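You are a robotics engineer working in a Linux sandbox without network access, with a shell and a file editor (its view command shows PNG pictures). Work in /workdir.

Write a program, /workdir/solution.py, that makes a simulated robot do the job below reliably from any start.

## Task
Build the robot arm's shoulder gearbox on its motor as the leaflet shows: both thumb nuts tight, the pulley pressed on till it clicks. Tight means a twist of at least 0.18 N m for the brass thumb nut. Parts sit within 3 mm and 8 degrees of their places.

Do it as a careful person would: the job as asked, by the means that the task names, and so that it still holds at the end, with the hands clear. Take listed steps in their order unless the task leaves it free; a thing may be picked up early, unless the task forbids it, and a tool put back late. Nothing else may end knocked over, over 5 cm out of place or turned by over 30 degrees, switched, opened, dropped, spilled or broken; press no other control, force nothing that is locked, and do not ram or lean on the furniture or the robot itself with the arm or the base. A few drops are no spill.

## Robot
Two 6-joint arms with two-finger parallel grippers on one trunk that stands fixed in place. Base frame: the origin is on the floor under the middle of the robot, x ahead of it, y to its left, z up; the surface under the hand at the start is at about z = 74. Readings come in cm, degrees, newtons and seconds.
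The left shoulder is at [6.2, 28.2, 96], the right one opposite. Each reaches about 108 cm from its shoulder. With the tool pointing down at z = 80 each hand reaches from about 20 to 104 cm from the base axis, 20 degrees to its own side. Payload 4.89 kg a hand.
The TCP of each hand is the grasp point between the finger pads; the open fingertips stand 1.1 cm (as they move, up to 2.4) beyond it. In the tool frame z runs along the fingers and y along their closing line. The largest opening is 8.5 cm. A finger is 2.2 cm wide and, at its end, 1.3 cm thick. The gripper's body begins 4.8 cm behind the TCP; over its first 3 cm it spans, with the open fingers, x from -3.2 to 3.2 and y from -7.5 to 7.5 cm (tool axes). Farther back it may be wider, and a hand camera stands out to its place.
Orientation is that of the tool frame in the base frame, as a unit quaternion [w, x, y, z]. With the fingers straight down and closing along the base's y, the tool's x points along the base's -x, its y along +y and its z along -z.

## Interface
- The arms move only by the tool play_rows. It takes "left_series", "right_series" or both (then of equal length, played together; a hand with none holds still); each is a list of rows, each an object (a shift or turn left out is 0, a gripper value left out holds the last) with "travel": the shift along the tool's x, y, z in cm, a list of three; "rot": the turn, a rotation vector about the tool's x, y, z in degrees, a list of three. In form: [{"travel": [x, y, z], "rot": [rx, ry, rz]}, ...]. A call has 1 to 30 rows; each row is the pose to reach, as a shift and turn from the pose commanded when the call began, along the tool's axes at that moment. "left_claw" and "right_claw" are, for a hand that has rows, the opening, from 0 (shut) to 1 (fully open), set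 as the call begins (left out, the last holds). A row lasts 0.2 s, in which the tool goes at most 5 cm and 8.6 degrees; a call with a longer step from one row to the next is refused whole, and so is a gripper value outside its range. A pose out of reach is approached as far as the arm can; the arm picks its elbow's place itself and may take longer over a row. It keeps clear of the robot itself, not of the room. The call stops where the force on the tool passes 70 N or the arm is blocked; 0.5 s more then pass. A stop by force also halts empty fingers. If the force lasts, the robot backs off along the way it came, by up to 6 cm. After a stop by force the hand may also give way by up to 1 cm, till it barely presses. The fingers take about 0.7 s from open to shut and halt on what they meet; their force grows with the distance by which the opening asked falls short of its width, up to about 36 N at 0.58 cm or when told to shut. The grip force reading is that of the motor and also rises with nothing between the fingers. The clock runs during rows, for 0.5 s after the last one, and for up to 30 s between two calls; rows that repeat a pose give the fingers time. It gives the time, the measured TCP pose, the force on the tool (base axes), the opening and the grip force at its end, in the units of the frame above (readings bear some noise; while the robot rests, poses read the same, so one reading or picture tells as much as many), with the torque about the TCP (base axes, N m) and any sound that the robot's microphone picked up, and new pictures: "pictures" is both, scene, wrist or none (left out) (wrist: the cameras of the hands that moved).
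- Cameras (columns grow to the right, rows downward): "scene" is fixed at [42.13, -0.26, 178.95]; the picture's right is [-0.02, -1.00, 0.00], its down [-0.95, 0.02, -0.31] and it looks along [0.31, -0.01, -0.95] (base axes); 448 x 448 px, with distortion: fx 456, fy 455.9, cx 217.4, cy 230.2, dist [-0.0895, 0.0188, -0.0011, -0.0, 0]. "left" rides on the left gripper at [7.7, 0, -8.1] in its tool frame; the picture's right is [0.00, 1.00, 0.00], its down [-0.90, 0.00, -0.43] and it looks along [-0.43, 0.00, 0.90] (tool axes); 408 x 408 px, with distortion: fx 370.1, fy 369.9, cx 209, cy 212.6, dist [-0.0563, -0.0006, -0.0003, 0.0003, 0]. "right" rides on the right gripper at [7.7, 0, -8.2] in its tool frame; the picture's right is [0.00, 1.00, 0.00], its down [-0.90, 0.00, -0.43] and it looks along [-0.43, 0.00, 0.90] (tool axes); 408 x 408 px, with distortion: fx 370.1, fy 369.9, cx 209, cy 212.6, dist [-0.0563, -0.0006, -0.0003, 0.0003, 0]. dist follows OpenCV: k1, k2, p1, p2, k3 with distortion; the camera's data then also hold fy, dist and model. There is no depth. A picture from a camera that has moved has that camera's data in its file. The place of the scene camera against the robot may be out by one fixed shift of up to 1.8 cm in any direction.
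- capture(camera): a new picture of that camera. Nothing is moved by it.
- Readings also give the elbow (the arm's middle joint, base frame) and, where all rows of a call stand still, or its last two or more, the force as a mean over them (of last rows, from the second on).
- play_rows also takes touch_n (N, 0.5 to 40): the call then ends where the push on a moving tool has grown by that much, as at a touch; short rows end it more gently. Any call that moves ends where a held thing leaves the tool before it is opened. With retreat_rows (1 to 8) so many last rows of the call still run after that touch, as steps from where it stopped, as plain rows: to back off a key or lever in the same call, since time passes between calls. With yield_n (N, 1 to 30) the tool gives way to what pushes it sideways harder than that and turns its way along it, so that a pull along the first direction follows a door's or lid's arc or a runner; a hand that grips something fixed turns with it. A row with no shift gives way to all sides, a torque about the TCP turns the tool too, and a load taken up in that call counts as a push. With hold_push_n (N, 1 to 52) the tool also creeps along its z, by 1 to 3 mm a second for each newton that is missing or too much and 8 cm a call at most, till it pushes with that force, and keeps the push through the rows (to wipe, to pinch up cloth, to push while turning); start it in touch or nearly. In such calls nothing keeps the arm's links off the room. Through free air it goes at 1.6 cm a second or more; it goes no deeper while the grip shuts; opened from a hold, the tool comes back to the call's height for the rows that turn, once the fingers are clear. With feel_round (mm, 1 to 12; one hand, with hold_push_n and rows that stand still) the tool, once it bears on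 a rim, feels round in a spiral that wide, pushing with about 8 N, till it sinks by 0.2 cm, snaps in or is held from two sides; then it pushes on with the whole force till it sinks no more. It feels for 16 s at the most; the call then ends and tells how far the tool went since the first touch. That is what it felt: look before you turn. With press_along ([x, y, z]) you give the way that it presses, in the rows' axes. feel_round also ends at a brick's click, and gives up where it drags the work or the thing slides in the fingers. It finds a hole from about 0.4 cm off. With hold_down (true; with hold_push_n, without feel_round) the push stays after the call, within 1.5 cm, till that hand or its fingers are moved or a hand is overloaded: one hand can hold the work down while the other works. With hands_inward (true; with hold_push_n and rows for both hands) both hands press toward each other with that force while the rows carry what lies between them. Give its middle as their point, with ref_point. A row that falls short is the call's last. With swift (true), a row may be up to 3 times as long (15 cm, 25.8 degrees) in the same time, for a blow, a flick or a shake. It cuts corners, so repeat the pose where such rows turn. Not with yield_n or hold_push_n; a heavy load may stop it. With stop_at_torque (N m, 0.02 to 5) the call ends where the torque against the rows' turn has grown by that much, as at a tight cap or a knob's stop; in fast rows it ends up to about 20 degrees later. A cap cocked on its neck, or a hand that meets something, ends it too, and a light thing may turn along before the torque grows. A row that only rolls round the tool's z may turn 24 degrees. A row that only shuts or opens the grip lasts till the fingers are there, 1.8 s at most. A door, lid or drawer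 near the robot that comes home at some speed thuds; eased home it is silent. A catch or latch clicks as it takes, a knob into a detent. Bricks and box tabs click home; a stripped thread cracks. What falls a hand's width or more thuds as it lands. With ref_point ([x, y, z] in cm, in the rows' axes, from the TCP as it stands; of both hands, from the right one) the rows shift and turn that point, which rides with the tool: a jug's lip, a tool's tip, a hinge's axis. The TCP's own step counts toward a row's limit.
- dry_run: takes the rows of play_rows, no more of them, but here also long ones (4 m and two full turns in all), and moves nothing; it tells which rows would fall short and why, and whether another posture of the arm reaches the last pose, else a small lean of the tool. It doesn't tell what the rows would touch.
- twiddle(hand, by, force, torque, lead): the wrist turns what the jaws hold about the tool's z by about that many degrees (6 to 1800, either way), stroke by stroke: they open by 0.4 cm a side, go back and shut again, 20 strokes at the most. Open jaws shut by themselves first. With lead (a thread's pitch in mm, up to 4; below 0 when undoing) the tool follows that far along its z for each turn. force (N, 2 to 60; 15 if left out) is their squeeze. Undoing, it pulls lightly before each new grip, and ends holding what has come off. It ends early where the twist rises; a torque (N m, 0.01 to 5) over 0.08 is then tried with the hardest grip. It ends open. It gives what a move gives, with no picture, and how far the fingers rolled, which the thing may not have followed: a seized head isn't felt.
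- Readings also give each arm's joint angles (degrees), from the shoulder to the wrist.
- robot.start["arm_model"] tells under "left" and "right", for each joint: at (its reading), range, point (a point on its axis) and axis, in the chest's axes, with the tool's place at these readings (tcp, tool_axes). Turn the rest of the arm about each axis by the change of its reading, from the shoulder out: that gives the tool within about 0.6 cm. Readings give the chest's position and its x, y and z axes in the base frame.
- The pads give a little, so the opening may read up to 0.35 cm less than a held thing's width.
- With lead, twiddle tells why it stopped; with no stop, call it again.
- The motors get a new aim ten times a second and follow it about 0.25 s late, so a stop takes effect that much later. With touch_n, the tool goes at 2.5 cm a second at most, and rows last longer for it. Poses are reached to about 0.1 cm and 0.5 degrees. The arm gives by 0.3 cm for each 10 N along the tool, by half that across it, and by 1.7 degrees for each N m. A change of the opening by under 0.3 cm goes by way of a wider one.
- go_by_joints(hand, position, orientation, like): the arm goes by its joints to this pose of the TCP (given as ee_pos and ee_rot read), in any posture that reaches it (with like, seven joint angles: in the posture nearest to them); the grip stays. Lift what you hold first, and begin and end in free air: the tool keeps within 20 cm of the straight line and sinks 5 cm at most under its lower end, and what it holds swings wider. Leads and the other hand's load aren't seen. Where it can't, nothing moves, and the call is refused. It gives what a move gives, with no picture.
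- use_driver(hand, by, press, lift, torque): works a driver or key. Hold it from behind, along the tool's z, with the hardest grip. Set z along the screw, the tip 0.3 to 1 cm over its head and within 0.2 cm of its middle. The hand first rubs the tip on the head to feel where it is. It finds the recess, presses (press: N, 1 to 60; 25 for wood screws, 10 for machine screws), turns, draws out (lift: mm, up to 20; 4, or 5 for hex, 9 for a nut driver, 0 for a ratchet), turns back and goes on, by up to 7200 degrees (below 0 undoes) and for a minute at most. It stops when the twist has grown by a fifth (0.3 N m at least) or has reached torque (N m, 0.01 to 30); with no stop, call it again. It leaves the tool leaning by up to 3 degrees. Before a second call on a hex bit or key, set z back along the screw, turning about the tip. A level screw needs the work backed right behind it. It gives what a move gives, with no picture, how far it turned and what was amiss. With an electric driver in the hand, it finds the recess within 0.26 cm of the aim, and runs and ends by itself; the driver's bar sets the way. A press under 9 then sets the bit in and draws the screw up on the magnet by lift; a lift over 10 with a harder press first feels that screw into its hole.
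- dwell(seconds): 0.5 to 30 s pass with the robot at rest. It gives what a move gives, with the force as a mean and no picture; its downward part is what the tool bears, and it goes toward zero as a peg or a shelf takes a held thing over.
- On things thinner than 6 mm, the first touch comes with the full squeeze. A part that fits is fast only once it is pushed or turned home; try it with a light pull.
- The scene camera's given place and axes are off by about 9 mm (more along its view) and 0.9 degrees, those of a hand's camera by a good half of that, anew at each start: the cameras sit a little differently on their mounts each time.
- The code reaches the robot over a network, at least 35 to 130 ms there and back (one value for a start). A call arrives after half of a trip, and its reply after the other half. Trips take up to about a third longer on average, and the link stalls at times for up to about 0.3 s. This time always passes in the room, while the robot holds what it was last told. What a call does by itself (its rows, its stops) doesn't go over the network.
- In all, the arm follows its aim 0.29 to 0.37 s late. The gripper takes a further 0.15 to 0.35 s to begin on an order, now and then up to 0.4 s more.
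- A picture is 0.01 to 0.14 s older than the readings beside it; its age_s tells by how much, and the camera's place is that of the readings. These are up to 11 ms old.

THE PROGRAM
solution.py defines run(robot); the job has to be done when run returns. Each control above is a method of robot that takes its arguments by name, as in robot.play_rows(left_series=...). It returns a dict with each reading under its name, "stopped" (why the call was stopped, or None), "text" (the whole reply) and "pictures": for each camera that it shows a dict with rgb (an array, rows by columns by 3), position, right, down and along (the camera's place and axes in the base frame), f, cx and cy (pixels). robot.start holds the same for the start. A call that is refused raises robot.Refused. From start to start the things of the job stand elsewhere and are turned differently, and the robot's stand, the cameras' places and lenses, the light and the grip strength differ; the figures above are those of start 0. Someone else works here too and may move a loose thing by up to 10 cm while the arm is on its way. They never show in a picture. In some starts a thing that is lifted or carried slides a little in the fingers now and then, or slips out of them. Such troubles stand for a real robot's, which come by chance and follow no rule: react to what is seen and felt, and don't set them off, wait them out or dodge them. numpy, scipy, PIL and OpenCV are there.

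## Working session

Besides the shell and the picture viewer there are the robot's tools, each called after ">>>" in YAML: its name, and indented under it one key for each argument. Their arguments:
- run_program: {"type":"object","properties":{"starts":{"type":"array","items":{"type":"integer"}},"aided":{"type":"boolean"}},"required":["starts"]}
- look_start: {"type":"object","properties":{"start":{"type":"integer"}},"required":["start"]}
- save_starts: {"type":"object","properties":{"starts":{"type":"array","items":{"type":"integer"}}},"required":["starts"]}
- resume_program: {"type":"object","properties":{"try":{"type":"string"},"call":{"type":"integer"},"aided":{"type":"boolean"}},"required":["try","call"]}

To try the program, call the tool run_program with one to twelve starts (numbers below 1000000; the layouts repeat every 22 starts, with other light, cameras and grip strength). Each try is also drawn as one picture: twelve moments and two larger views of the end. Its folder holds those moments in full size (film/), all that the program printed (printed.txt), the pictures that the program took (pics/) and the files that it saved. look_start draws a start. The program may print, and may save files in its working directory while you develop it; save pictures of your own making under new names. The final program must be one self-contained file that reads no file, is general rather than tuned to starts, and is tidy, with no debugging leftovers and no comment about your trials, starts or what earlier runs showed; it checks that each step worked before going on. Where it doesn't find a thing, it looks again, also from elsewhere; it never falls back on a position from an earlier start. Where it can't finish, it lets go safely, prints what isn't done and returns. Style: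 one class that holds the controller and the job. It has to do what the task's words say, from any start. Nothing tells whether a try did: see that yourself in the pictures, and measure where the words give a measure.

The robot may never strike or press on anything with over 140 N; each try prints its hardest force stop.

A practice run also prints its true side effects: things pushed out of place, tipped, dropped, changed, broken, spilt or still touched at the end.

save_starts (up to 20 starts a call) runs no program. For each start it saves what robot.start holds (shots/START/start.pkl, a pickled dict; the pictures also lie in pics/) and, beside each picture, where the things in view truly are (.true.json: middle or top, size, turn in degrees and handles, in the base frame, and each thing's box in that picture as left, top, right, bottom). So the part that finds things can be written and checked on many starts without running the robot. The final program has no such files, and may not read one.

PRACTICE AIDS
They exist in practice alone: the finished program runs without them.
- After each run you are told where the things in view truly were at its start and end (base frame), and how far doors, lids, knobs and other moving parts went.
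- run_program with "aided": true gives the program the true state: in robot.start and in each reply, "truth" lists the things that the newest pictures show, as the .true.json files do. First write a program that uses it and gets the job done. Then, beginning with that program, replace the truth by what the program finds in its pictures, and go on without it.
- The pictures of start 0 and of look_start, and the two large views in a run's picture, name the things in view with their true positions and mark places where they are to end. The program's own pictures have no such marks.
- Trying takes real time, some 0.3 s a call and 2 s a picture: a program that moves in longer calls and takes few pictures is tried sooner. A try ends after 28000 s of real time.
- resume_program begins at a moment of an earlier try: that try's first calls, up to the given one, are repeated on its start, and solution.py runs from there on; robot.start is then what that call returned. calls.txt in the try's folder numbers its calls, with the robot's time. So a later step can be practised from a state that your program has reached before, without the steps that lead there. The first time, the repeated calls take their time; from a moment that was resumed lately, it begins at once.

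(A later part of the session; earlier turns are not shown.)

```bash
cd /workdir/dev && ls -la && cat build.sh && cat a_head.py b_parts.py
```

```text
total 30956
drwxr-xr-x 2 agent agent     4096 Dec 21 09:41 .
drwxr-xr-x 8 agent agent     4096 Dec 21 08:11 ..
-rw-r--r-- 1 agent agent 31513358 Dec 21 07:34 W0.pkl
-rw-r--r-- 1 agent agent     5753 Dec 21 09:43 a_head.py
-rw-r--r-- 1 agent agent    12251 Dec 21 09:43 b_parts.py
-rw-r--r-- 1 agent agent     1980 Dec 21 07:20 base.py
-rwxr-xr-x 1 agent agent      167 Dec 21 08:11 build.sh
-rw-r--r-- 1 agent agent    17188 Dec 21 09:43 c_class.py
-rw-r--r-- 1 agent agent     2317 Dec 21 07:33 cal1.py
-rw-r--r-- 1 agent agent     1784 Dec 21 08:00 col.py
-rw-r--r-- 1 agent agent     1311 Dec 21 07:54 collect.py
-rw-r--r-- 1 agent agent    20326 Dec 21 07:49 core.py
-rw-r--r-- 1 agent agent     6514 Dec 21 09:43 d_stock.py
-rw-r--r-- 1 agent agent     1674 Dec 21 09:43 det.py
-rw-r--r-- 1 agent agent     9940 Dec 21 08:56 e_job.py
-rw-r--r-- 1 agent agent      498 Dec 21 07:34 geo.py
-rw-r--r-- 1 agent agent     1671 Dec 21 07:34 geo2.py
-rw-r--r-- 1 agent agent      863 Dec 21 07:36 geo3.py
-rw-r--r-- 1 agent agent     2684 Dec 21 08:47 harness.py
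-rw-r--r-- 1 agent agent      580 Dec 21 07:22 mont.py
-rw-r--r-- 1 agent agent     1580 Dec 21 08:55 rot.py
-rw-r--r-- 1 agent agent      675 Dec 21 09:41 t1.py
-rw-r--r-- 1 agent agent      437 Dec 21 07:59 truth.py
-rw-r--r-- 1 agent agent     2419 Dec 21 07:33 vis.py
-rw-r--r-- 1 agent agent      477 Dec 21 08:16 x1.py
-rw-r--r-- 1 agent agent      677 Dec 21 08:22 x2.py
-rw-r--r-- 1 agent agent     1048 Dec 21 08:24 x3.py
-rw-r--r-- 1 agent agent     1033 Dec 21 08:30 x4.py
-rw-r--r-- 1 agent agent      492 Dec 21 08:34 x5.py
-rw-r--r-- 1 agent agent      497 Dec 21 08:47 x6.py
-rw-r--r-- 1 agent agent     2385 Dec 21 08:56 x7.py
-rw-r--r-- 1 agent agent     1474 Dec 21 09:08 x8.py
#!/bin/bash
cd /workdir/dev; cat a_head.py b_parts.py c_class.py d_stock.py e_job.py harness.py $1 > ../solution.py; python -m py_compile ../solution.py && echo built
"""Builds the shoulder gearbox on its motor, following the leaflet. Units: cm, degrees, N."""
from types import SimpleNamespace as Record

import cv2
import numpy as np
from scipy import ndimage
from scipy.optimize import least_squares
from scipy.spatial import cKDTree
from scipy.spatial.transform import Rotation

HANDS = ("left", "right")
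UP = np.array([0.0, 0.0, 1.0])
TABLE_Z = 74.0

# The arm: shoulder-to-wrist length in use, the wrist's offsets, and the last joint's range in use.
ARM_LENGTH, WRIST_SIDE, WRIST_STEP, TOOL_LENGTH, ROLL_RANGE = 80.6, 13.4, 10.0, 24.2, 166.0
FULL_OPENING, JITTER, COMPLIANCE = 8.5, 0.055, np.array([0.015, 0.015, 0.03])
TOOL_DOWN = np.diag([-1.0, 1.0, -1.0])
CAMERA_PLACE = np.array([7.7, 0.0, -8.1])
CAMERA_AXES = Rotation.from_euler("zy", [90.0, -25.52], degrees=True).as_matrix()

# The motor. Heights count from the top of its plate, angles from the direction of its cam.
PLATE_HEIGHT, CAM_OFFSET, RING_RADIUS, HOLE_RADIUS, STUD_RADIUS = 6.4, 0.3, 3.2, 0.63, 5.8
CAM_TIP, STANDOFF_TOP, STUD_TOP = 1.9, 2.4, 4.3
BLOCK_HEIGHT = 2.1


def turn(axis, degrees):
    return Rotation.from_euler(axis, degrees, degrees=True).as_matrix()


def spin(vector):
    """The rotation matrix of a rotation vector in degrees."""
    return Rotation.from_rotvec(vector, degrees=True).as_matrix()


def spin_of(matrix):
    return Rotation.from_matrix(matrix).as_rotvec(degrees=True)


def attitude(yaw, lean=0.0):
    """The tool's axes. A negative lean points the fingers away from the camera's side."""
    return turn("z", yaw) @ turn("y", lean) @ TOOL_DOWN


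def wrap(angle, period=360.0):
    return (angle + period / 2) % period - period / 2


def polar(radius, angle, z=0.0):
    radius, angle, z = np.broadcast_arrays(radius, np.radians(angle), z)
    return np.stack([radius * np.cos(angle), radius * np.sin(angle), z], -1)


def unit(vector):
    return vector / np.linalg.norm(vector, axis=-1, keepdims=True)


def fingertip(opening):
    """How far the fingertips stand beyond the TCP."""
    return float(np.interp(opening, [0.0, 1.7, 3.46, 5.13, 6.82, 8.5], [2.39, 2.42, 2.33, 2.08, 1.68, 1.1]))


def hand_boxes(opening, inner=None):
    """The hand as boxes (low corner, high corner) in the tool frame; y stands for both sides."""
    half, tip = opening / 2, fingertip(opening)
    gap = half if inner is None else inner / 2
    return np.array([
        [[-1.1, gap, tip - 4.0], [1.1, half + 1.35, fingertip(2 * gap)]],
        [[-1.5, gap, tip - 6.5], [1.5, half + 3.1, tip - 4.0]],
        [[-1.7, 5.3, -9.5], [1.7, 7.5, -3.2]],
        [[-2.2, 0.0, -10.0], [2.2, 7.5, -4.8]],
        [[-5.7, 0.0, -13.0], [9.8, 2.0, -8.1]],
        [[-5.0, 0.0, -32.0], [5.0, 5.0, -10.0]],
    ])


def circles(centres, radius, count, outward=True):
    """Points on level circles, and their normals."""
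    normals = polar(1.0, np.arange(count) * 360.0 / count)
    centres = np.reshape(centres, (-1, 1, 3)).astype(float)
    points = (centres + radius * normals).reshape(-1, 3)
    return points, np.tile(normals if outward else -normals, (len(centres), 1))


def project(view, points):
    """Pixels of points of the base frame."""
    local = (np.asarray(points) - view.position) @ view.axes
    depth = np.maximum(local[..., 2], 0.1)
    x, y = np.clip(local[..., 0] / depth, -1.5, 1.5), np.clip(local[..., 1] / depth, -1.5, 1.5)
    k1, k2, p1, p2, k3 = view.dist
    r = x * x + y * y
    gain = 1 + r * (k1 + r * (k2 + r * k3))
    u = x * gain + 2 * p1 * x * y + p2 * (r + 2 * x * x)
    v = y * gain + p1 * (r + 2 * y * y) + 2 * p2 * x * y
    return np.stack([u, v], -1) * view.focal + view.centre


def sample(image, pixels):
    return ndimage.map_coordinates(image, [pixels[..., 1], pixels[..., 0]], order=1, mode="nearest")


def find_edges(view, image, points, normals, reach, ridge=False):
    """Near each model point, the pixel where the image falls most steeply along the normal
    (or peaks, for a ridge). Gives the pixels, the normals in the picture and the contrasts."""
    pixels = project(view, points)
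    tangent = unit(project(view, points + 0.01 * np.cross(UP, normals)) - pixels)
    across = np.stack([tangent[:, 1], -tangent[:, 0]], -1)
    across *= np.sign(((project(view, points + 0.01 * normals) - pixels) * across).sum(1))[:, None]
    steps = np.arange(-reach - 3, reach + 3.01, 0.25)
    profile = sample(image, pixels[:, None] + steps[None, :, None] * across[:, None])
    if ridge:
        response = -64 * ndimage.gaussian_filter1d(profile, 6, axis=1, order=2, mode="nearest")
    else:
        response = -4 * ndimage.gaussian_filter1d(profile, 3, axis=1, order=1, mode="nearest")
    best, each = response[:, 12:-12].argmax(1) + 12, np.arange(len(points))
    before, peak, after = (response[each, best + k] for k in (-1, 0, 1))
    good = (peak >= before) & (peak >= after) & (peak > 0) & (sample(view.clear, pixels) > 0.99)
    shift = steps[best] + good * 0.125 * (before - after) / np.minimum(before - 2 * peak + after, -1e-9)
    return pixels + shift[:, None] * across, across, peak * good


def level_grid(centre, half, cell):
    """A square of points on a level plane, indexed by x and y."""
    ticks = np.arange(-round(half / cell), round(half / cell) + 1) * cell
    x, y = np.meshgrid(ticks, ticks, indexing="ij")
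    return np.asarray(centre) + np.stack([x, y, 0 * x], -1)


def largest(mask):
    """The largest connected piece of a mask."""
    labels, count = ndimage.label(mask)
    return labels == 1 + np.argmax(np.bincount(labels.ravel(), minlength=2)[1:])


def convex(mask):
    """The convex hull of a mask."""
    hull = cv2.convexHull(cv2.findNonZero(mask.astype(np.uint8)))
    return cv2.fillConvexPoly(np.zeros(mask.shape, np.uint8), hull, 1) > 0


def joined(*outlines):
    return tuple(np.concatenate(arrays) for arrays in zip(*outlines))


def lozenge(middle, end, z):
    """The outline of the cover or of the motor's plate: a middle circle tapering to two ends."""
    flank = np.degrees(np.arccos((middle - end) / STUD_RADIUS))
    share = np.linspace(0.0, 1.0, 8)[1:-1, None]
    points, normals = [], []
    for angle in np.arange(0.0, 360.0, 15.0):
        at_end = abs(wrap(angle, 180.0)) < flank
        centre = [np.sign(np.cos(np.radians(angle))) * STUD_RADIUS * at_end, 0.0, z]
        points.append([centre + polar(end if at_end else middle, angle)])
        normals.append([polar(1.0, angle)])
    for angle in (flank, -flank, 180 + flank, 180 - flank):
        tip = polar(end, angle, z) + [np.sign(np.cos(np.radians(angle))) * STUD_RADIUS, 0.0, 0.0]
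        points.append(share * tip + (1 - share) * polar(middle, angle, z))
        normals.append(np.tile(polar(1.0, angle), (len(share), 1)))
    return np.concatenate(points), np.concatenate(normals)


def lobes(z):
    """The outline of the six-lobed disc: a cycloid less the radius of the ring pins."""
    t = np.arange(72) * 5.0
    path = polar(RING_RADIUS, t, z) + polar(CAM_OFFSET, 7 * t)
    normals = unit(polar(RING_RADIUS, t) + polar(7 * CAM_OFFSET, 7 * t))
    return path - 0.68 * normals, normals


def bar(length, width, z):
    """The outline of a rectangle that lies along x."""
    sides = [([x, s * width / 2, z], [0.0, s, 0.0]) for x in np.linspace(-0.42, 0.42, 10) * length for s in (1, -1)]
    ends = [([s * length / 2, y, z], [s, 0.0, 0.0]) for y in np.linspace(-0.3, 0.3, 6) * width for s in (1, -1)]
    return tuple(np.array(column) for column in zip(*(sides + ends)))


def column(x, radius, low, high):
    """Points on an upright cylinder that stands at x."""
    heights = np.linspace(low, high, int((high - low) / 0.7) + 2)
    return circles([[x, 0.0, z] for z in heights], radius, int(8 + 8 * radius))[0]


def slab(length, width, low, high):
    """Points on the bottom and the top of a box that lies along x."""
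    x, y = (np.linspace(-size / 2, size / 2, int(size / 0.7) + 2) for size in (length, width))
    return np.stack(np.meshgrid(x, y, [low, high]), -1).reshape(-1, 3)


# The loose parts. A part's place is the middle of its foot. It is matched (from the score "sure" on) and
# measured by its face; its body is made of convex pieces; period is the turn that makes it look the same.
# The fingers close on width, with their tips grip over the foot, and in the direction across if it is given.
PARTS = {
    "cover": Record(colour="white", sure=0.6, radius=7.0, period=180, width=3.4, grip=0.8, across=None,
                    face=joined(lozenge(4.1, 1.2, 0.6), circles(polar(STUD_RADIUS, [0, 180], 0.6), 0.47, 16, False)),
                    body=[np.r_[lozenge(4.1, 1.2, 0.0)[0], lozenge(4.1, 1.2, 0.6)[0], column(0, 1.7, 0.6, 1.6)]]),
    "pulley": Record(colour="white", sure=0.6, radius=2.1, period=60, width=4.2, grip=0.5, across=None,
                     face=joined(circles([0, 0, 1.8], 2.1, 72), circles(polar(1.15, np.arange(6) * 60.0, 1.8), 0.2, 6, False)),
                     body=[column(0, 2.1, 0.0, 1.8)]),
    "disc": Record(colour="orange", sure=0.45, radius=2.8, period=60, width=5.1, grip=0.3, across=30.0,
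                   face=joined(lobes(1.2), circles([0, 0, 1.2], 1.03, 24, False),
                               circles(polar(1.7, np.arange(6) * 60.0, 1.2), 0.52, 12, False)),
                   body=[np.r_[lobes(0.0)[0], lobes(1.2)[0]]]),
    "rotor": Record(colour="teal", sure=0.55, radius=2.2, period=0, width=1.2, grip=2.6, across=None,
                    face=circles([0, 0, 1.4], 2.2, 48), body=[column(0, 2.2, 0.0, 1.4), column(0, 0.6, 1.4, 5.5)]),
    "nut": Record(colour="brass", sure=0.55, radius=1.4, period=0, width=2.8, grip=0.4, across=None,
                  face=circles([0, 0, 1.4], 1.35, 48), body=[column(0, 1.4, 0.0, 1.4)]),
    "bearing": Record(colour="red", sure=0.55, radius=1.0, period=0, width=2.0, grip=0.5, across=None,
                      face=circles([0, 0, 1.3], 0.81, 36), body=[column(0, 1.0, 0.0, 1.3)]),
    "pin": Record(colour="steel", sure=0.8, radius=0.6, period=0, width=1.2, grip=2.45, across=None,
                  face=circles([0, 0, 3.36], 0.54, 32), body=[column(0, 0.6, 0.0, 3.4)]),
    "lying pin": Record(colour="steel", sure=0.45, radius=1.8, period=180, width=1.2, grip=0.2, across=90.0,
                        face=bar(3.4, 0.95, 0.9), body=[slab(3.4, 1.2, 0.2, 1.1)]),
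}
BY_ITS_ENDS = Record(width=3.4, grip=0.75, across=0.0, period=180)
MOTOR_BODY = [
    np.concatenate([lozenge(4.5, 1.3, z)[0] for z in (0.0, -0.8, -1.6)]),
    column(0, 4.0, -PLATE_HEIGHT, -1.0), slab(16.0, 11.2, -PLATE_HEIGHT, 1.1 - PLATE_HEIGHT),
    column(STUD_RADIUS, 0.7, 0.0, STANDOFF_TOP), column(STUD_RADIUS, 0.4, STANDOFF_TOP, STUD_TOP),
    column(-STUD_RADIUS, 0.7, 0.0, STANDOFF_TOP), column(-STUD_RADIUS, 0.4, STANDOFF_TOP, STUD_TOP),
    column(0, 0.3, 0.0, CAM_TIP),
]
CELL = 0.15
REACH_LEANS, STAND_LEANS = (-10.0, -20.0, -30.0, 20.0, 30.0, 40.0, 50.0, 58.0), (50.0, -40.0)


def placed(points, thing):
    """Points of a thing's own frame in the base frame."""
    return thing.place + points @ turn("z", thing.yaw).T


def ramp(value, zero, one):
    return np.clip((value - zero) / (one - zero), 0.0, 1.0)


def sort_colours(view):
    """Gives the view its colours against the table's: masks for matching, shades for edges."""
    rgb = view.rgb + 4.0
    bluish = (rgb[..., 2] > 1.25 * rgb[..., 0]) & (rgb[..., 2] > rgb[..., 1]) & (view.clear > 0)
    table = np.median(rgb[bluish], 0) if bluish.sum() > 2000 else np.array([92.0, 120.0, 145.0])
    red, green, blue = np.moveaxis(np.log(cv2.GaussianBlur(rgb, (0, 0), 0.8) / table), -1, 0)
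    warm, verdant = red - blue, green - (red + blue) / 2
    grey = ramp(warm, 0.15, 0.35) * ramp(warm, 0.85, 0.7) * ramp(abs(verdant + 0.03), 0.13, 0.08)
    view.masks = {
        "table": ramp(abs(warm), 0.2, 0.12) * ramp(abs(verdant), 0.12, 0.07),
        "steel": grey * ramp(red, -0.35, -0.1),
        "white": grey * ramp(red, 0.15, 0.35),
        "orange": ramp(warm, 1.0, 1.2) * ramp(verdant, 0.02, -0.05),
        "brass": ramp(warm, 1.1, 1.4) * ramp(verdant, 0.12, 0.22),
        "teal": ramp(warm, 0.1, -0.1) * ramp(verdant, 0.12, 0.25),
        "red": ramp(warm, 0.25, 0.45) * ramp(warm, 1.4, 1.1) * ramp(verdant, -0.06, -0.13),
        "wood": ramp(warm, 0.7, 0.85) * ramp(warm, 1.45, 1.25) * ramp(abs(verdant - 0.02), 0.14, 0.09),
    }
    view.unclaimed = view.clear.copy()
    red, green, blue = np.moveaxis(100.0 * rgb / table, -1, 0)
    view.shades = {"steel": red, "white": red, "orange": red - 0.5 * blue, "brass": red - blue,
                   "teal": 1.5 * green - red - 0.5 * blue, "red": 2 * (red - green)}


def stencil(kind, yaw, cell):
    """A filter that answers 1 where the part's face lies, turned by the yaw."""
    spec = PARTS[kind]
    points, normals = (array @ turn("z", yaw).T for array in spec.face)
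    middle = int((spec.radius + 0.9) / cell)
    kernel = np.zeros((2 * middle + 1,) * 2, np.float32)
    taps = ((0.0, 1.0), (-0.48, -0.5), (0.48, -0.5)) if kind == "bearing" else ((-0.22, 1.0), (0.25, -1.0))
    for offset, weight in taps:
        at = (points + offset * normals)[:, :2] / cell + middle
        low, rest = np.floor(at).astype(int), at % 1.0
        for corner in ((0, 0), (0, 1), (1, 0), (1, 1)):
            np.add.at(kernel, tuple((low + corner).T), weight * (1 - abs(rest - corner)).prod(1) / len(points))
    return kernel


def overlay(views, grid, colours):
    """The colours' masks at the grid's points, as a mean over the views that see them, and the views' weight."""
    total, weight = np.zeros((len(colours),) + grid.shape[:2], np.float32), np.zeros(grid.shape[:2], np.float32)
    for view in views:
        u, v = np.moveaxis(project(view, grid).astype(np.float32), -1, 0)
        steep = -unit(grid - view.position)[..., 2]
        seen = cv2.remap(view.unclaimed, u, v, cv2.INTER_NEAREST) * ramp(steep, 0.5, 1.0).astype(np.float32) ** 2
        weight += seen
        for layer, colour in zip(total, colours):
            layer += seen * cv2.remap(view.masks[colour].astype(np.float32), u, v, cv2.INTER_LINEAR)
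    return total / np.maximum(weight, 1e-3), weight


def match(views, kind, grid, cell):
    """How well a part of the kind, standing at each of the grid's points, explains the views; and its yaw."""
    spec = PARTS[kind]
    (mask,), _ = overlay(views, grid + [0.0, 0.0, spec.face[0][0, 2]], [spec.colour])
    best, best_yaw = np.full(mask.shape, -1.0, np.float32), np.zeros(mask.shape)
    for yaw in np.arange(0.0, max(spec.period, 1), 4.0):
        score = cv2.filter2D(mask, -1, stencil(kind, yaw, cell), borderType=cv2.BORDER_CONSTANT)
        best_yaw[score > best] = yaw
        best = np.maximum(best, score)
    return best, best_yaw


def claim(views, thing, body):
    """Keeps the outline of a known thing out of all later matches in these views."""
    for view in views:
        for piece in body:
            pixels = project(view, placed(piece, thing)).round().astype(np.int32)
            cv2.fillConvexPoly(view.unclaimed, cv2.convexHull(pixels), 0.0)


def measure(view, kind, place, yaw):
    """Fits a part's face to the edges in the view. Gives place, yaw and the share of the outline that fits."""
    spec = PARTS[kind]
    points, normals = spec.face

    def outline(values):
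        return placed(points + values[3] * normals, Record(place=np.r_[values[:2], place[2]], yaw=values[2]))

    def misfit(values):
        errors = ((project(view, outline(values)) - pixels) * across).sum(1) * weight
        return np.r_[errors, (values[2] - yaw) * (0.01 if spec.period else 100.0), values[3] * 10.0]

    values = np.r_[place[:2], yaw, 0.0]
    for reach in (4.0, 2.5, 1.5):
        pixels, across, contrast = find_edges(view, view.shades[spec.colour], outline(values),
                                              normals @ turn("z", values[2]).T, reach, ridge=kind == "bearing")
        weight = np.clip(contrast / max(np.percentile(contrast, 75), 1e-6), 0.0, 1.0)
        values = least_squares(misfit, values, loss="soft_l1", f_scale=0.4).x
    share = np.mean((weight > 0.15) & (abs(misfit(values)[:-2]) < 0.8 * weight))
    return np.r_[values[:2], place[2]], values[2], share


def clearance(points, position, axes, boxes):
    """The least distance from the hand's boxes to the points that stand higher than its lowest corner."""
    tips = np.array([[x, 0.0, boxes[0, 1, 2]] for x in (-1.1, 1.1)])
    local = (points[points[:, 2] > (position + tips @ axes.T)[:, 2].min() - 0.05] - position) @ axes
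    local[:, 1] = abs(local[:, 1])
    outside = np.maximum(boxes[:, None, 0] - local, local - boxes[:, None, 1])
    return np.min(np.linalg.norm(np.maximum(outside, 0.0), axis=2) + np.minimum(outside.max(2), 0.0), initial=9.0)


def grip_pose(hold, place, yaw, lean=0.0):
    """The tool's pose when it holds a part that stands at the place. A leant tool holds by its lowest corner."""
    axes, along = attitude(yaw, lean), np.clip(-lean / 42.0, -1.0, 1.0)
    height = hold.grip + (1.1 - abs(along)) * abs(np.sin(np.radians(lean)))
    return place + height * UP - axes @ [along, 0.0, fingertip(hold.width)], axes


def find_drive_pins(view, foot):
    """The turn of a held rotor that is seen from the side, and how far it beats any other turn."""
    side = unit(np.cross(UP, foot - view.position))
    slope = np.linalg.norm([ndimage.gaussian_filter(np.log(layer + 20.0), 0.9, order=(0, 1))
                            for layer in np.moveaxis(view.rgb, -1, 0)], axis=0)
    yaws = np.arange(0.0, 60.0, 0.25)
    flanks = np.array([edge * side + z * UP for edge in (-0.19, 0.19) for z in (0.15, 0.3, 0.45, 0.6)])
    points = foot + polar(1.7, yaws[:, None] + np.arange(6) * 60.0)[:, :, None] + flanks
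    score = np.max([np.sqrt(sample(slope, project(view, points + shift * side + lift * UP))).mean((1, 2))
                    for shift in np.arange(-0.3, 0.31, 0.02) for lift in np.arange(-0.3, 0.31, 0.1)], 0)
    yaw = yaws[score.argmax()]
    return yaw, score.max() / score[abs(wrap(yaws - yaw, 60.0)) > 6.0].max()
```

```bash
cd /workdir/dev && cat c_class.py
```

```text
class Unfinished(Exception):
    """A step could not be done."""


class Mishap(Exception):
    """Something got in the way of a step, which may be tried again."""


class GearboxJob:
    """The controller of both arms and the job."""

    def __init__(self, robot):
        self.robot = robot
        self.now = robot.start
        chest = np.array(self.now["chest position"])
        self.shoulder = {h: chest + self.now["arm_model"][h]["point"][0] for h in HANDS}
        self.aim = {h: self.pose(h) for h in HANDS}
        self.doubt = {h: 1.0 for h in HANDS}
        self.mount = {h: np.zeros(6) for h in HANDS}
        self.table_z = TABLE_Z
        self.motor = self.table = self.block = self.fixtures = self.working = self.held = None
        self.parts, self.fitted = [], []
        self.cruise = TABLE_Z + 19.5

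    # ------------------------------------------------------------------ arms

    def pose(self, hand):
        w, x, y, z = self.now[hand + "_ee_rot"]
        return np.array(self.now[hand + "_ee_pos"]), Rotation.from_quat([x, y, z, w]).as_matrix()

    def opening(self, hand):
        return self.now[hand + "_grip_width"]

    def bearing_of(self, hand, point):
        """The heading of the arm's plane when its wrist is over the point."""
        dx, dy = (point - self.shoulder[hand])[:2]
        side = np.arcsin(WRIST_SIDE / max(np.hypot(dx, dy), 20.0))
        return np.degrees(np.arctan2(dy, dx) + (side if hand == "left" else -side))

    def wrist(self, hand, position, axes):
        """At a tool pose: the middle of the wrist's first joint, its axis, and the link that leaves it."""
        centre = position - TOOL_LENGTH * axes[:, 2]
        normal = polar(1.0, self.bearing_of(hand, centre) + 90)
        link = unit(np.cross(axes[:, 2], normal))
        return centre - WRIST_STEP * link, normal, link

    def arm_state(self, hand, position, axes):
        """The shoulder-to-wrist distance and the wrist's roll at a tool pose."""
        joint, normal, link = self.wrist(hand, position, axes)
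        span = joint - self.shoulder[hand]
        stretch = np.linalg.norm(span - (span @ normal) * normal)
        return stretch, np.degrees(np.arctan2(link @ axes[:, 1], -link @ axes[:, 0]))

    def reaches(self, hand, position, axes):
        stretch, roll = self.arm_state(hand, position, axes)
        return stretch <= ARM_LENGTH and abs(roll) <= ROLL_RANGE

    def ease(self, hand, position, axes, pivot):
        """The pose, leant about the pivot just far enough for the arm to reach it."""
        hinge = polar(1.0, self.bearing_of(hand, position) - 90)
        for angle in np.arange(0.0, 50.0, 0.5):
            lean = spin(hinge * angle)
            eased = pivot + lean @ (position - pivot), lean @ axes
            if self.arm_state(hand, *eased)[0] <= ARM_LENGTH:
                break
        return eased

    def force(self, hand):
        return np.array(self.now[hand + "_force"])

    def unloaded(self, hand):
        """The pose that the tool would take if nothing pushed on it."""
        position, axes = self.pose(hand)
        give = axes @ (self.force(hand) @ axes * COMPLIANCE)
        return position - give, spin(-1.7 * np.array(self.now[hand + "_ft_torque"])) @ axes

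    def play(self, hand, poses, opening=None, **options):
        """Goes through the poses, a row each. Tells whether it got to the last without a touch."""
        for first in range(0, len(poses), 30):
            origin, frame = self.aim[hand]
            part = poses[first:first + 30]
            options[hand + "_series"] = [
                {"travel": (frame.T @ (p - origin)).tolist(), "rot": spin_of(frame.T @ r).tolist()} for p, r in part]
            if opening is not None:
                options[hand + "_claw"] = float(np.clip(opening / FULL_OPENING, 0.0, 1.0))
            self.now = self.robot.play_rows(**options)
            position, axes = self.unloaded(hand)
            goal, length = part[-1][0], np.linalg.norm(part[-1][0] - origin)
            if self.now["stopped"] and length > 0.05:
                goal = origin + (goal - origin) * ((position - origin) @ (goal - origin)) / length ** 2
            # The commanded pose drifts with the length of a call, and the tool jitters about it.
            self.doubt[hand] += (0.04 * length) ** 2 + (np.linalg.norm(position - goal) > 0.3)
            trust = self.doubt[hand] / (self.doubt[hand] + JITTER ** 2)
            self.doubt[hand] *= 1.0 - trust
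            self.aim[hand] = goal + trust * (position - goal), axes
            if self.held and self.opening(self.held.hand) < self.held.width - 0.5:
                raise Mishap(f"the {self.held.kind} slipped out of the fingers")
            if self.now["stopped"] and "touch_n" not in options:
                raise Mishap(self.now["stopped"])
            if self.now["stopped"]:
                return False
        return True

    def call(self, control, hand, /, **arguments):
        """Runs a control that finds its own way, and takes up the pose in which it ends."""
        self.now = control(**arguments)
        self.aim[hand], self.doubt[hand] = self.unloaded(hand), 1.0

    def angles(self, hand, position, axes):
        """Yaw, lean and side lean of a pose, the yaw counted the way that the wrist can roll."""
        angles = Rotation.from_matrix(axes @ TOOL_DOWN).as_euler("ZYX", degrees=True)
        heading = self.bearing_of(hand, position)
        angles[0] = heading + wrap(angles[0] - heading)
        return angles

    def line(self, hand, position, axes, step, pivot=0.0):
        """Poses along the straight way from the aim, leant where they are out of reach."""
        origin, frame = self.aim[hand]
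        first, last = self.angles(hand, origin, frame), self.angles(hand, position, axes)
        count = max(1, np.ceil(np.linalg.norm(position - origin) / step), np.ceil(np.linalg.norm(last - first) / 7.5))
        while True:
            poses = [(origin, frame)]
            for share in np.arange(1, count + 1) / count:
                r = Rotation.from_euler("ZYX", first + share * (last - first), degrees=True).as_matrix() @ TOOL_DOWN
                p = origin + share * (position - origin)
                poses.append(self.ease(hand, p, r, p + pivot * r[:, 2]))
            if all(np.linalg.norm(q - p) < 4.8 and np.linalg.norm(spin_of(r.T @ s)) < 8.3
                   for (p, r), (q, s) in zip(poses, poses[1:])):
                return poses[1:]
            count = np.ceil(count * 1.3)

    def move(self, hand, position, axes=None, step=4.0, **options):
        axes = self.aim[hand][1] if axes is None else axes
        return self.play(hand, self.line(hand, np.asarray(position, float), axes, step), **options)

    def creep(self, hand, position, axes=None, touch=5.0, **options):
        """Goes to the pose in short calls, which are exact. Tells whether it got there untouched."""
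        start = self.aim[hand][0]
        count = max(1, int(np.ceil(np.linalg.norm(position - start) / 0.55)))
        for left in range(count - 1, -1, -1):
            goal = position + UP * (start - position)[2] * left / count
            if not self.move(hand, goal, axes, step=0.2, touch_n=touch, **options) or self.force(hand)[2] > touch:
                return False
        return True

    def travel(self, hand, position, axes, height, **options):
        """Goes up to the height, across, and down to the pose."""
        origin, frame = self.aim[hand]
        height = max(height, position[2])
        if origin[2] < height - 0.5:
            self.move(hand, np.r_[origin[:2], height], frame)
        self.move(hand, np.r_[position[:2], height], axes, **options)
        if position[2] < height:
            self.move(hand, position, axes)

    def park(self, hand):
        home = self.shoulder[hand] + [46.0, 14.0 if hand == "left" else -14.0, 4.0]
        if np.linalg.norm(self.aim[hand][0] - home) > 2.0:
            self.travel(hand, home, attitude(0.0), self.cruise)

    def use(self, hand):
        """Clears the way for this hand."""
        self.park("right" if hand == "left" else "left")
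        self.working = hand

    # --------------------------------------------------------------- cameras

    def look(self, hand):
        """A picture from the hand's camera, with the tool's pose at that moment."""
        self.now = self.robot.play_rows(**{hand + "_series": [{}]}, pictures="wrist")
        picture = self.now["pictures"][hand]
        told = Rotation.from_matrix(np.array([picture[k] for k in ("right", "down", "along")]).T).as_matrix()
        view = Record(hand=hand, rgb=picture["rgb"].astype(np.float32), dist=picture["dist"],
                      focal=np.array([picture["f"], picture["fy"]]), centre=np.array([picture["cx"], picture["cy"]]),
                      tcp=self.pose(hand)[0], tool=told @ CAMERA_AXES.T, opening=self.opening(hand))
        self.place_camera(view, self.mount[hand])
        self.mask_fingers(view)
        sort_colours(view)
        return view

    @staticmethod
    def place_camera(view, mount):
        view.position = view.tcp + view.tool @ (CAMERA_PLACE + mount[:3])
        view.axes = view.tool @ CAMERA_AXES @ spin(mount[3:])

    @staticmethod
    def mask_fingers(view):
        """Sets view.clear: 1 where the picture shows neither the fingers nor its own border."""
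        view.clear = np.zeros(view.rgb.shape[:2], np.float32)
        view.clear[3:-3, 3:-3] = 1.0
        for box in hand_boxes(view.opening)[:2]:
            corners = np.array([[x, y, z] for x in box[:, 0] for y in box[:, 1] for z in box[:, 2]])
            for side in (1, -1):
                pixels = project(view, view.tcp + (corners * [1, side, 1]) @ view.tool.T)
                cv2.fillConvexPoly(view.clear, cv2.convexHull(pixels.round().astype(np.int32)), 0.0)
        view.clear = cv2.erode(view.clear, np.ones((5, 5), np.uint8))

    def facing(self, hand, target, distance, yaw, lean):
        """The tool pose in which the camera faces the target."""
        axes = attitude(yaw, lean)
        position = target - axes @ (CAMERA_PLACE + self.mount[hand][:3] + distance * CAMERA_AXES[:, 2])
        return self.ease(hand, position, axes, target)

    # ----------------------------------------------------------------- motor

    def on_motor(self, radius=0.0, angle=0.0, z=0.0):
        return self.motor.place + polar(radius, self.motor.yaw + angle, z)

    def spot_motor(self, view, centre, half):
        """The best match for the motor's plate near the centre: score, place and yaw."""
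        cell = 0.12
        grid = level_grid(centre, half + 7.0, cell)
        pixels = project(view, grid)
        seen = sample(view.clear, pixels) > 0.99
        red, green, blue = (sample(view.rgb[..., k], pixels) + 8.0 for k in range(3))
        level = np.median(view.rgb.mean(2))
        brass = ndimage.uniform_filter(seen * (np.minimum(red, 1.3 * green) > 1.5 * blue) * 1.0, 7)
        dark = seen * (red + green + blue < 3.2 * level) * (abs(np.log(red / blue)) < 0.3) * 1.0
        distance = np.linalg.norm(level_grid([0, 0, 0], 3.6, cell), axis=2)
        band = ((distance > 1.6) & (distance < 3.6)) * 1.0
        score = np.minimum(brass / 0.5, 1.0) * cv2.filter2D(dark, -1, band / band.sum()) ** 2
        score[np.abs(grid - centre).max(2) > half] = 0.0
        return score.max(), grid[np.unravel_index(score.argmax(), score.shape)]

    def match_plate(self, view, place, yaws, half):
        """Slides and turns the ring of holes over the picture. Gives contrast, place and yaw."""
        shade = np.log(cv2.GaussianBlur(view.rgb.mean(2), (0, 0), 1.2) + 8.0)
        cell = 0.08
        grid = level_grid(place, half + 4.4, cell)
        plane = sample(shade, project(view, grid))
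        distance = np.linalg.norm(level_grid([0, 0, 0], 0.96, cell), axis=2)
        inside, rim = (distance < 0.52) * 1.0, ((distance > 0.72) & (distance < 0.95)) * 1.0
        contrast = np.clip(cv2.filter2D(plane, -1, rim / rim.sum() - inside / inside.sum()), -0.25, 0.25)
        middle, count = len(grid) // 2, round(half / cell)
        best = (-np.inf, None, None)
        for yaw in yaws:
            offsets = np.round(polar(RING_RADIUS / cell, yaw + np.arange(7) * 360 / 7)[:, :2]).astype(int) + middle
            score = np.mean([contrast[i - count:i + count + 1, j - count:j + count + 1] for i, j in offsets], 0)
            score = ndimage.gaussian_filter(score, 1.5)
            if score.max() > best[0]:
                i, j = np.unravel_index(score.argmax(), score.shape)
                best = score.max(), grid[middle - count + i, middle - count + j], yaw
        return best

    def find_motor(self):
        """Looks over the table for the motor, then from close by for the way that it is turned."""
        for x, y in ((80, 8), (80, -16), (80, 30), (92, 0), (70, 0)):
            hand = "left" if y >= 0 else "right"
            self.use(hand)
            centre = np.array([x, y, self.table_z + PLATE_HEIGHT])
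            self.travel(hand, *self.facing(hand, centre, 40.0, 0.0, 0.0), self.table_z + 22.0, opening=FULL_OPENING)
            score, place = self.spot_motor(self.look(hand), centre, 20.0)
            print("spot", score, place)
            if score < 0.4:
                continue
            hand = min(HANDS, key=lambda h: np.linalg.norm(place - self.shoulder[h]))
            self.use(hand)
            self.travel(hand, *self.facing(hand, place, 24.0, 0.0, 0.0), self.table_z + 20.0, opening=FULL_OPENING)
            view = self.look(hand)
            contrast, place, yaw = self.match_plate(view, place, np.arange(0.0, 360 / 7, 2.0), 2.5)
            print("plate", contrast, place, yaw)
            if contrast < 0.1:
                continue
            yaws = yaw + np.arange(7) * 360 / 7
            red = cv2.GaussianBlur(view.rgb[..., 0], (0, 0), 2.0)
            shine = [np.min([sample(red, project(view, place + polar(r, a, np.linspace(2.4, 4.0, 6)))).mean()
                             for r in (STUD_RADIUS, -STUD_RADIUS)]) for a in yaws]
            print("shine", np.round(shine), yaws.round())
            self.motor = Record(place=place, yaw=wrap(yaws[np.argmax(shine)]))
            return hand
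        raise Unfinished("the motor was not found")

    def calibrate(self, first):
        """Looks at the motor's holes from many sides, then solves for both camera mounts and the motor."""
        views = []
        for hand in sorted(HANDS, key=lambda h: h != first):
            self.use(hand)
            heading = self.bearing_of(hand, self.motor.place)
            for distance, yaw, lean in ((26, 0, 0), (20, 0, -25), (20, 70, 0), (20, 140, 0), (22, 60, 18),
                                        (17, 0, 10), (20, -70, 0), (20, -140, 0), (22, -60, -18)):
                position, axes = self.facing(hand, self.motor.place, distance, heading + yaw, lean)
                self.travel(hand, position, axes, self.motor.place[2] + 9.0, opening=FULL_OPENING)
                view = self.look(hand)
                contrast, place, yaw = self.match_plate(view, self.motor.place, self.motor.yaw + np.arange(-3, 4), 2.2)
                if contrast > 0.1:
                    view.holes = project(view, place + polar(RING_RADIUS, yaw + np.arange(7) * 360 / 7))
                    views.append(view)
                    self.adjust(views, 0)
            if sum(view.hand == hand for view in views) < 5:
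                raise Unfinished(f"the {hand} camera could not be calibrated")
        for reach in (3.0, 2.0, 1.5):
            self.adjust(views, reach)
        self.table_z = self.motor.place[2] - PLATE_HEIGHT
        for view in views:
            self.mask_fingers(view)
        return views

    def adjust(self, views, reach):
        """One least-squares fit of mounts and motor: to the holes' middles, or with a reach to their rims."""
        def holes(values):
            return values[12:15] + polar(RING_RADIUS, values[15] + np.arange(7) * 360 / 7)

        def misfit(values):
            rims = circles(holes(values), values[16], 24)[0]
            errors = [values[:12] * 0.3, [(values[14] - TABLE_Z - PLATE_HEIGHT) * 20.0, values[16] - HOLE_RADIUS]]
            for view, (pixels, across, contrast) in zip(views, edges):
                self.place_camera(view, values[:6] if view.hand == "left" else values[6:12])
                if reach:
                    errors.append(((project(view, rims) - pixels) * across).sum(1) * (contrast > 1.0))
                else:
                    errors.append((project(view, holes(values)) - view.holes).ravel() * 0.5)
            return np.concatenate(errors)

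        values = np.r_[self.mount["left"], self.mount["right"], self.motor.place, self.motor.yaw, HOLE_RADIUS]
        model = circles(holes(values), HOLE_RADIUS, 24, outward=False)
        edges = [find_edges(view, view.rgb.mean(2), *model, reach) for view in views]
        values = least_squares(misfit, values, loss="soft_l1", f_scale=0.5, x_scale="jac", ftol=1e-5).x
        self.rms = misfit(values).std()
        self.mount = {"left": values[:6], "right": values[6:12]}
        self.motor = Record(place=values[12:15], yaw=values[15])
```

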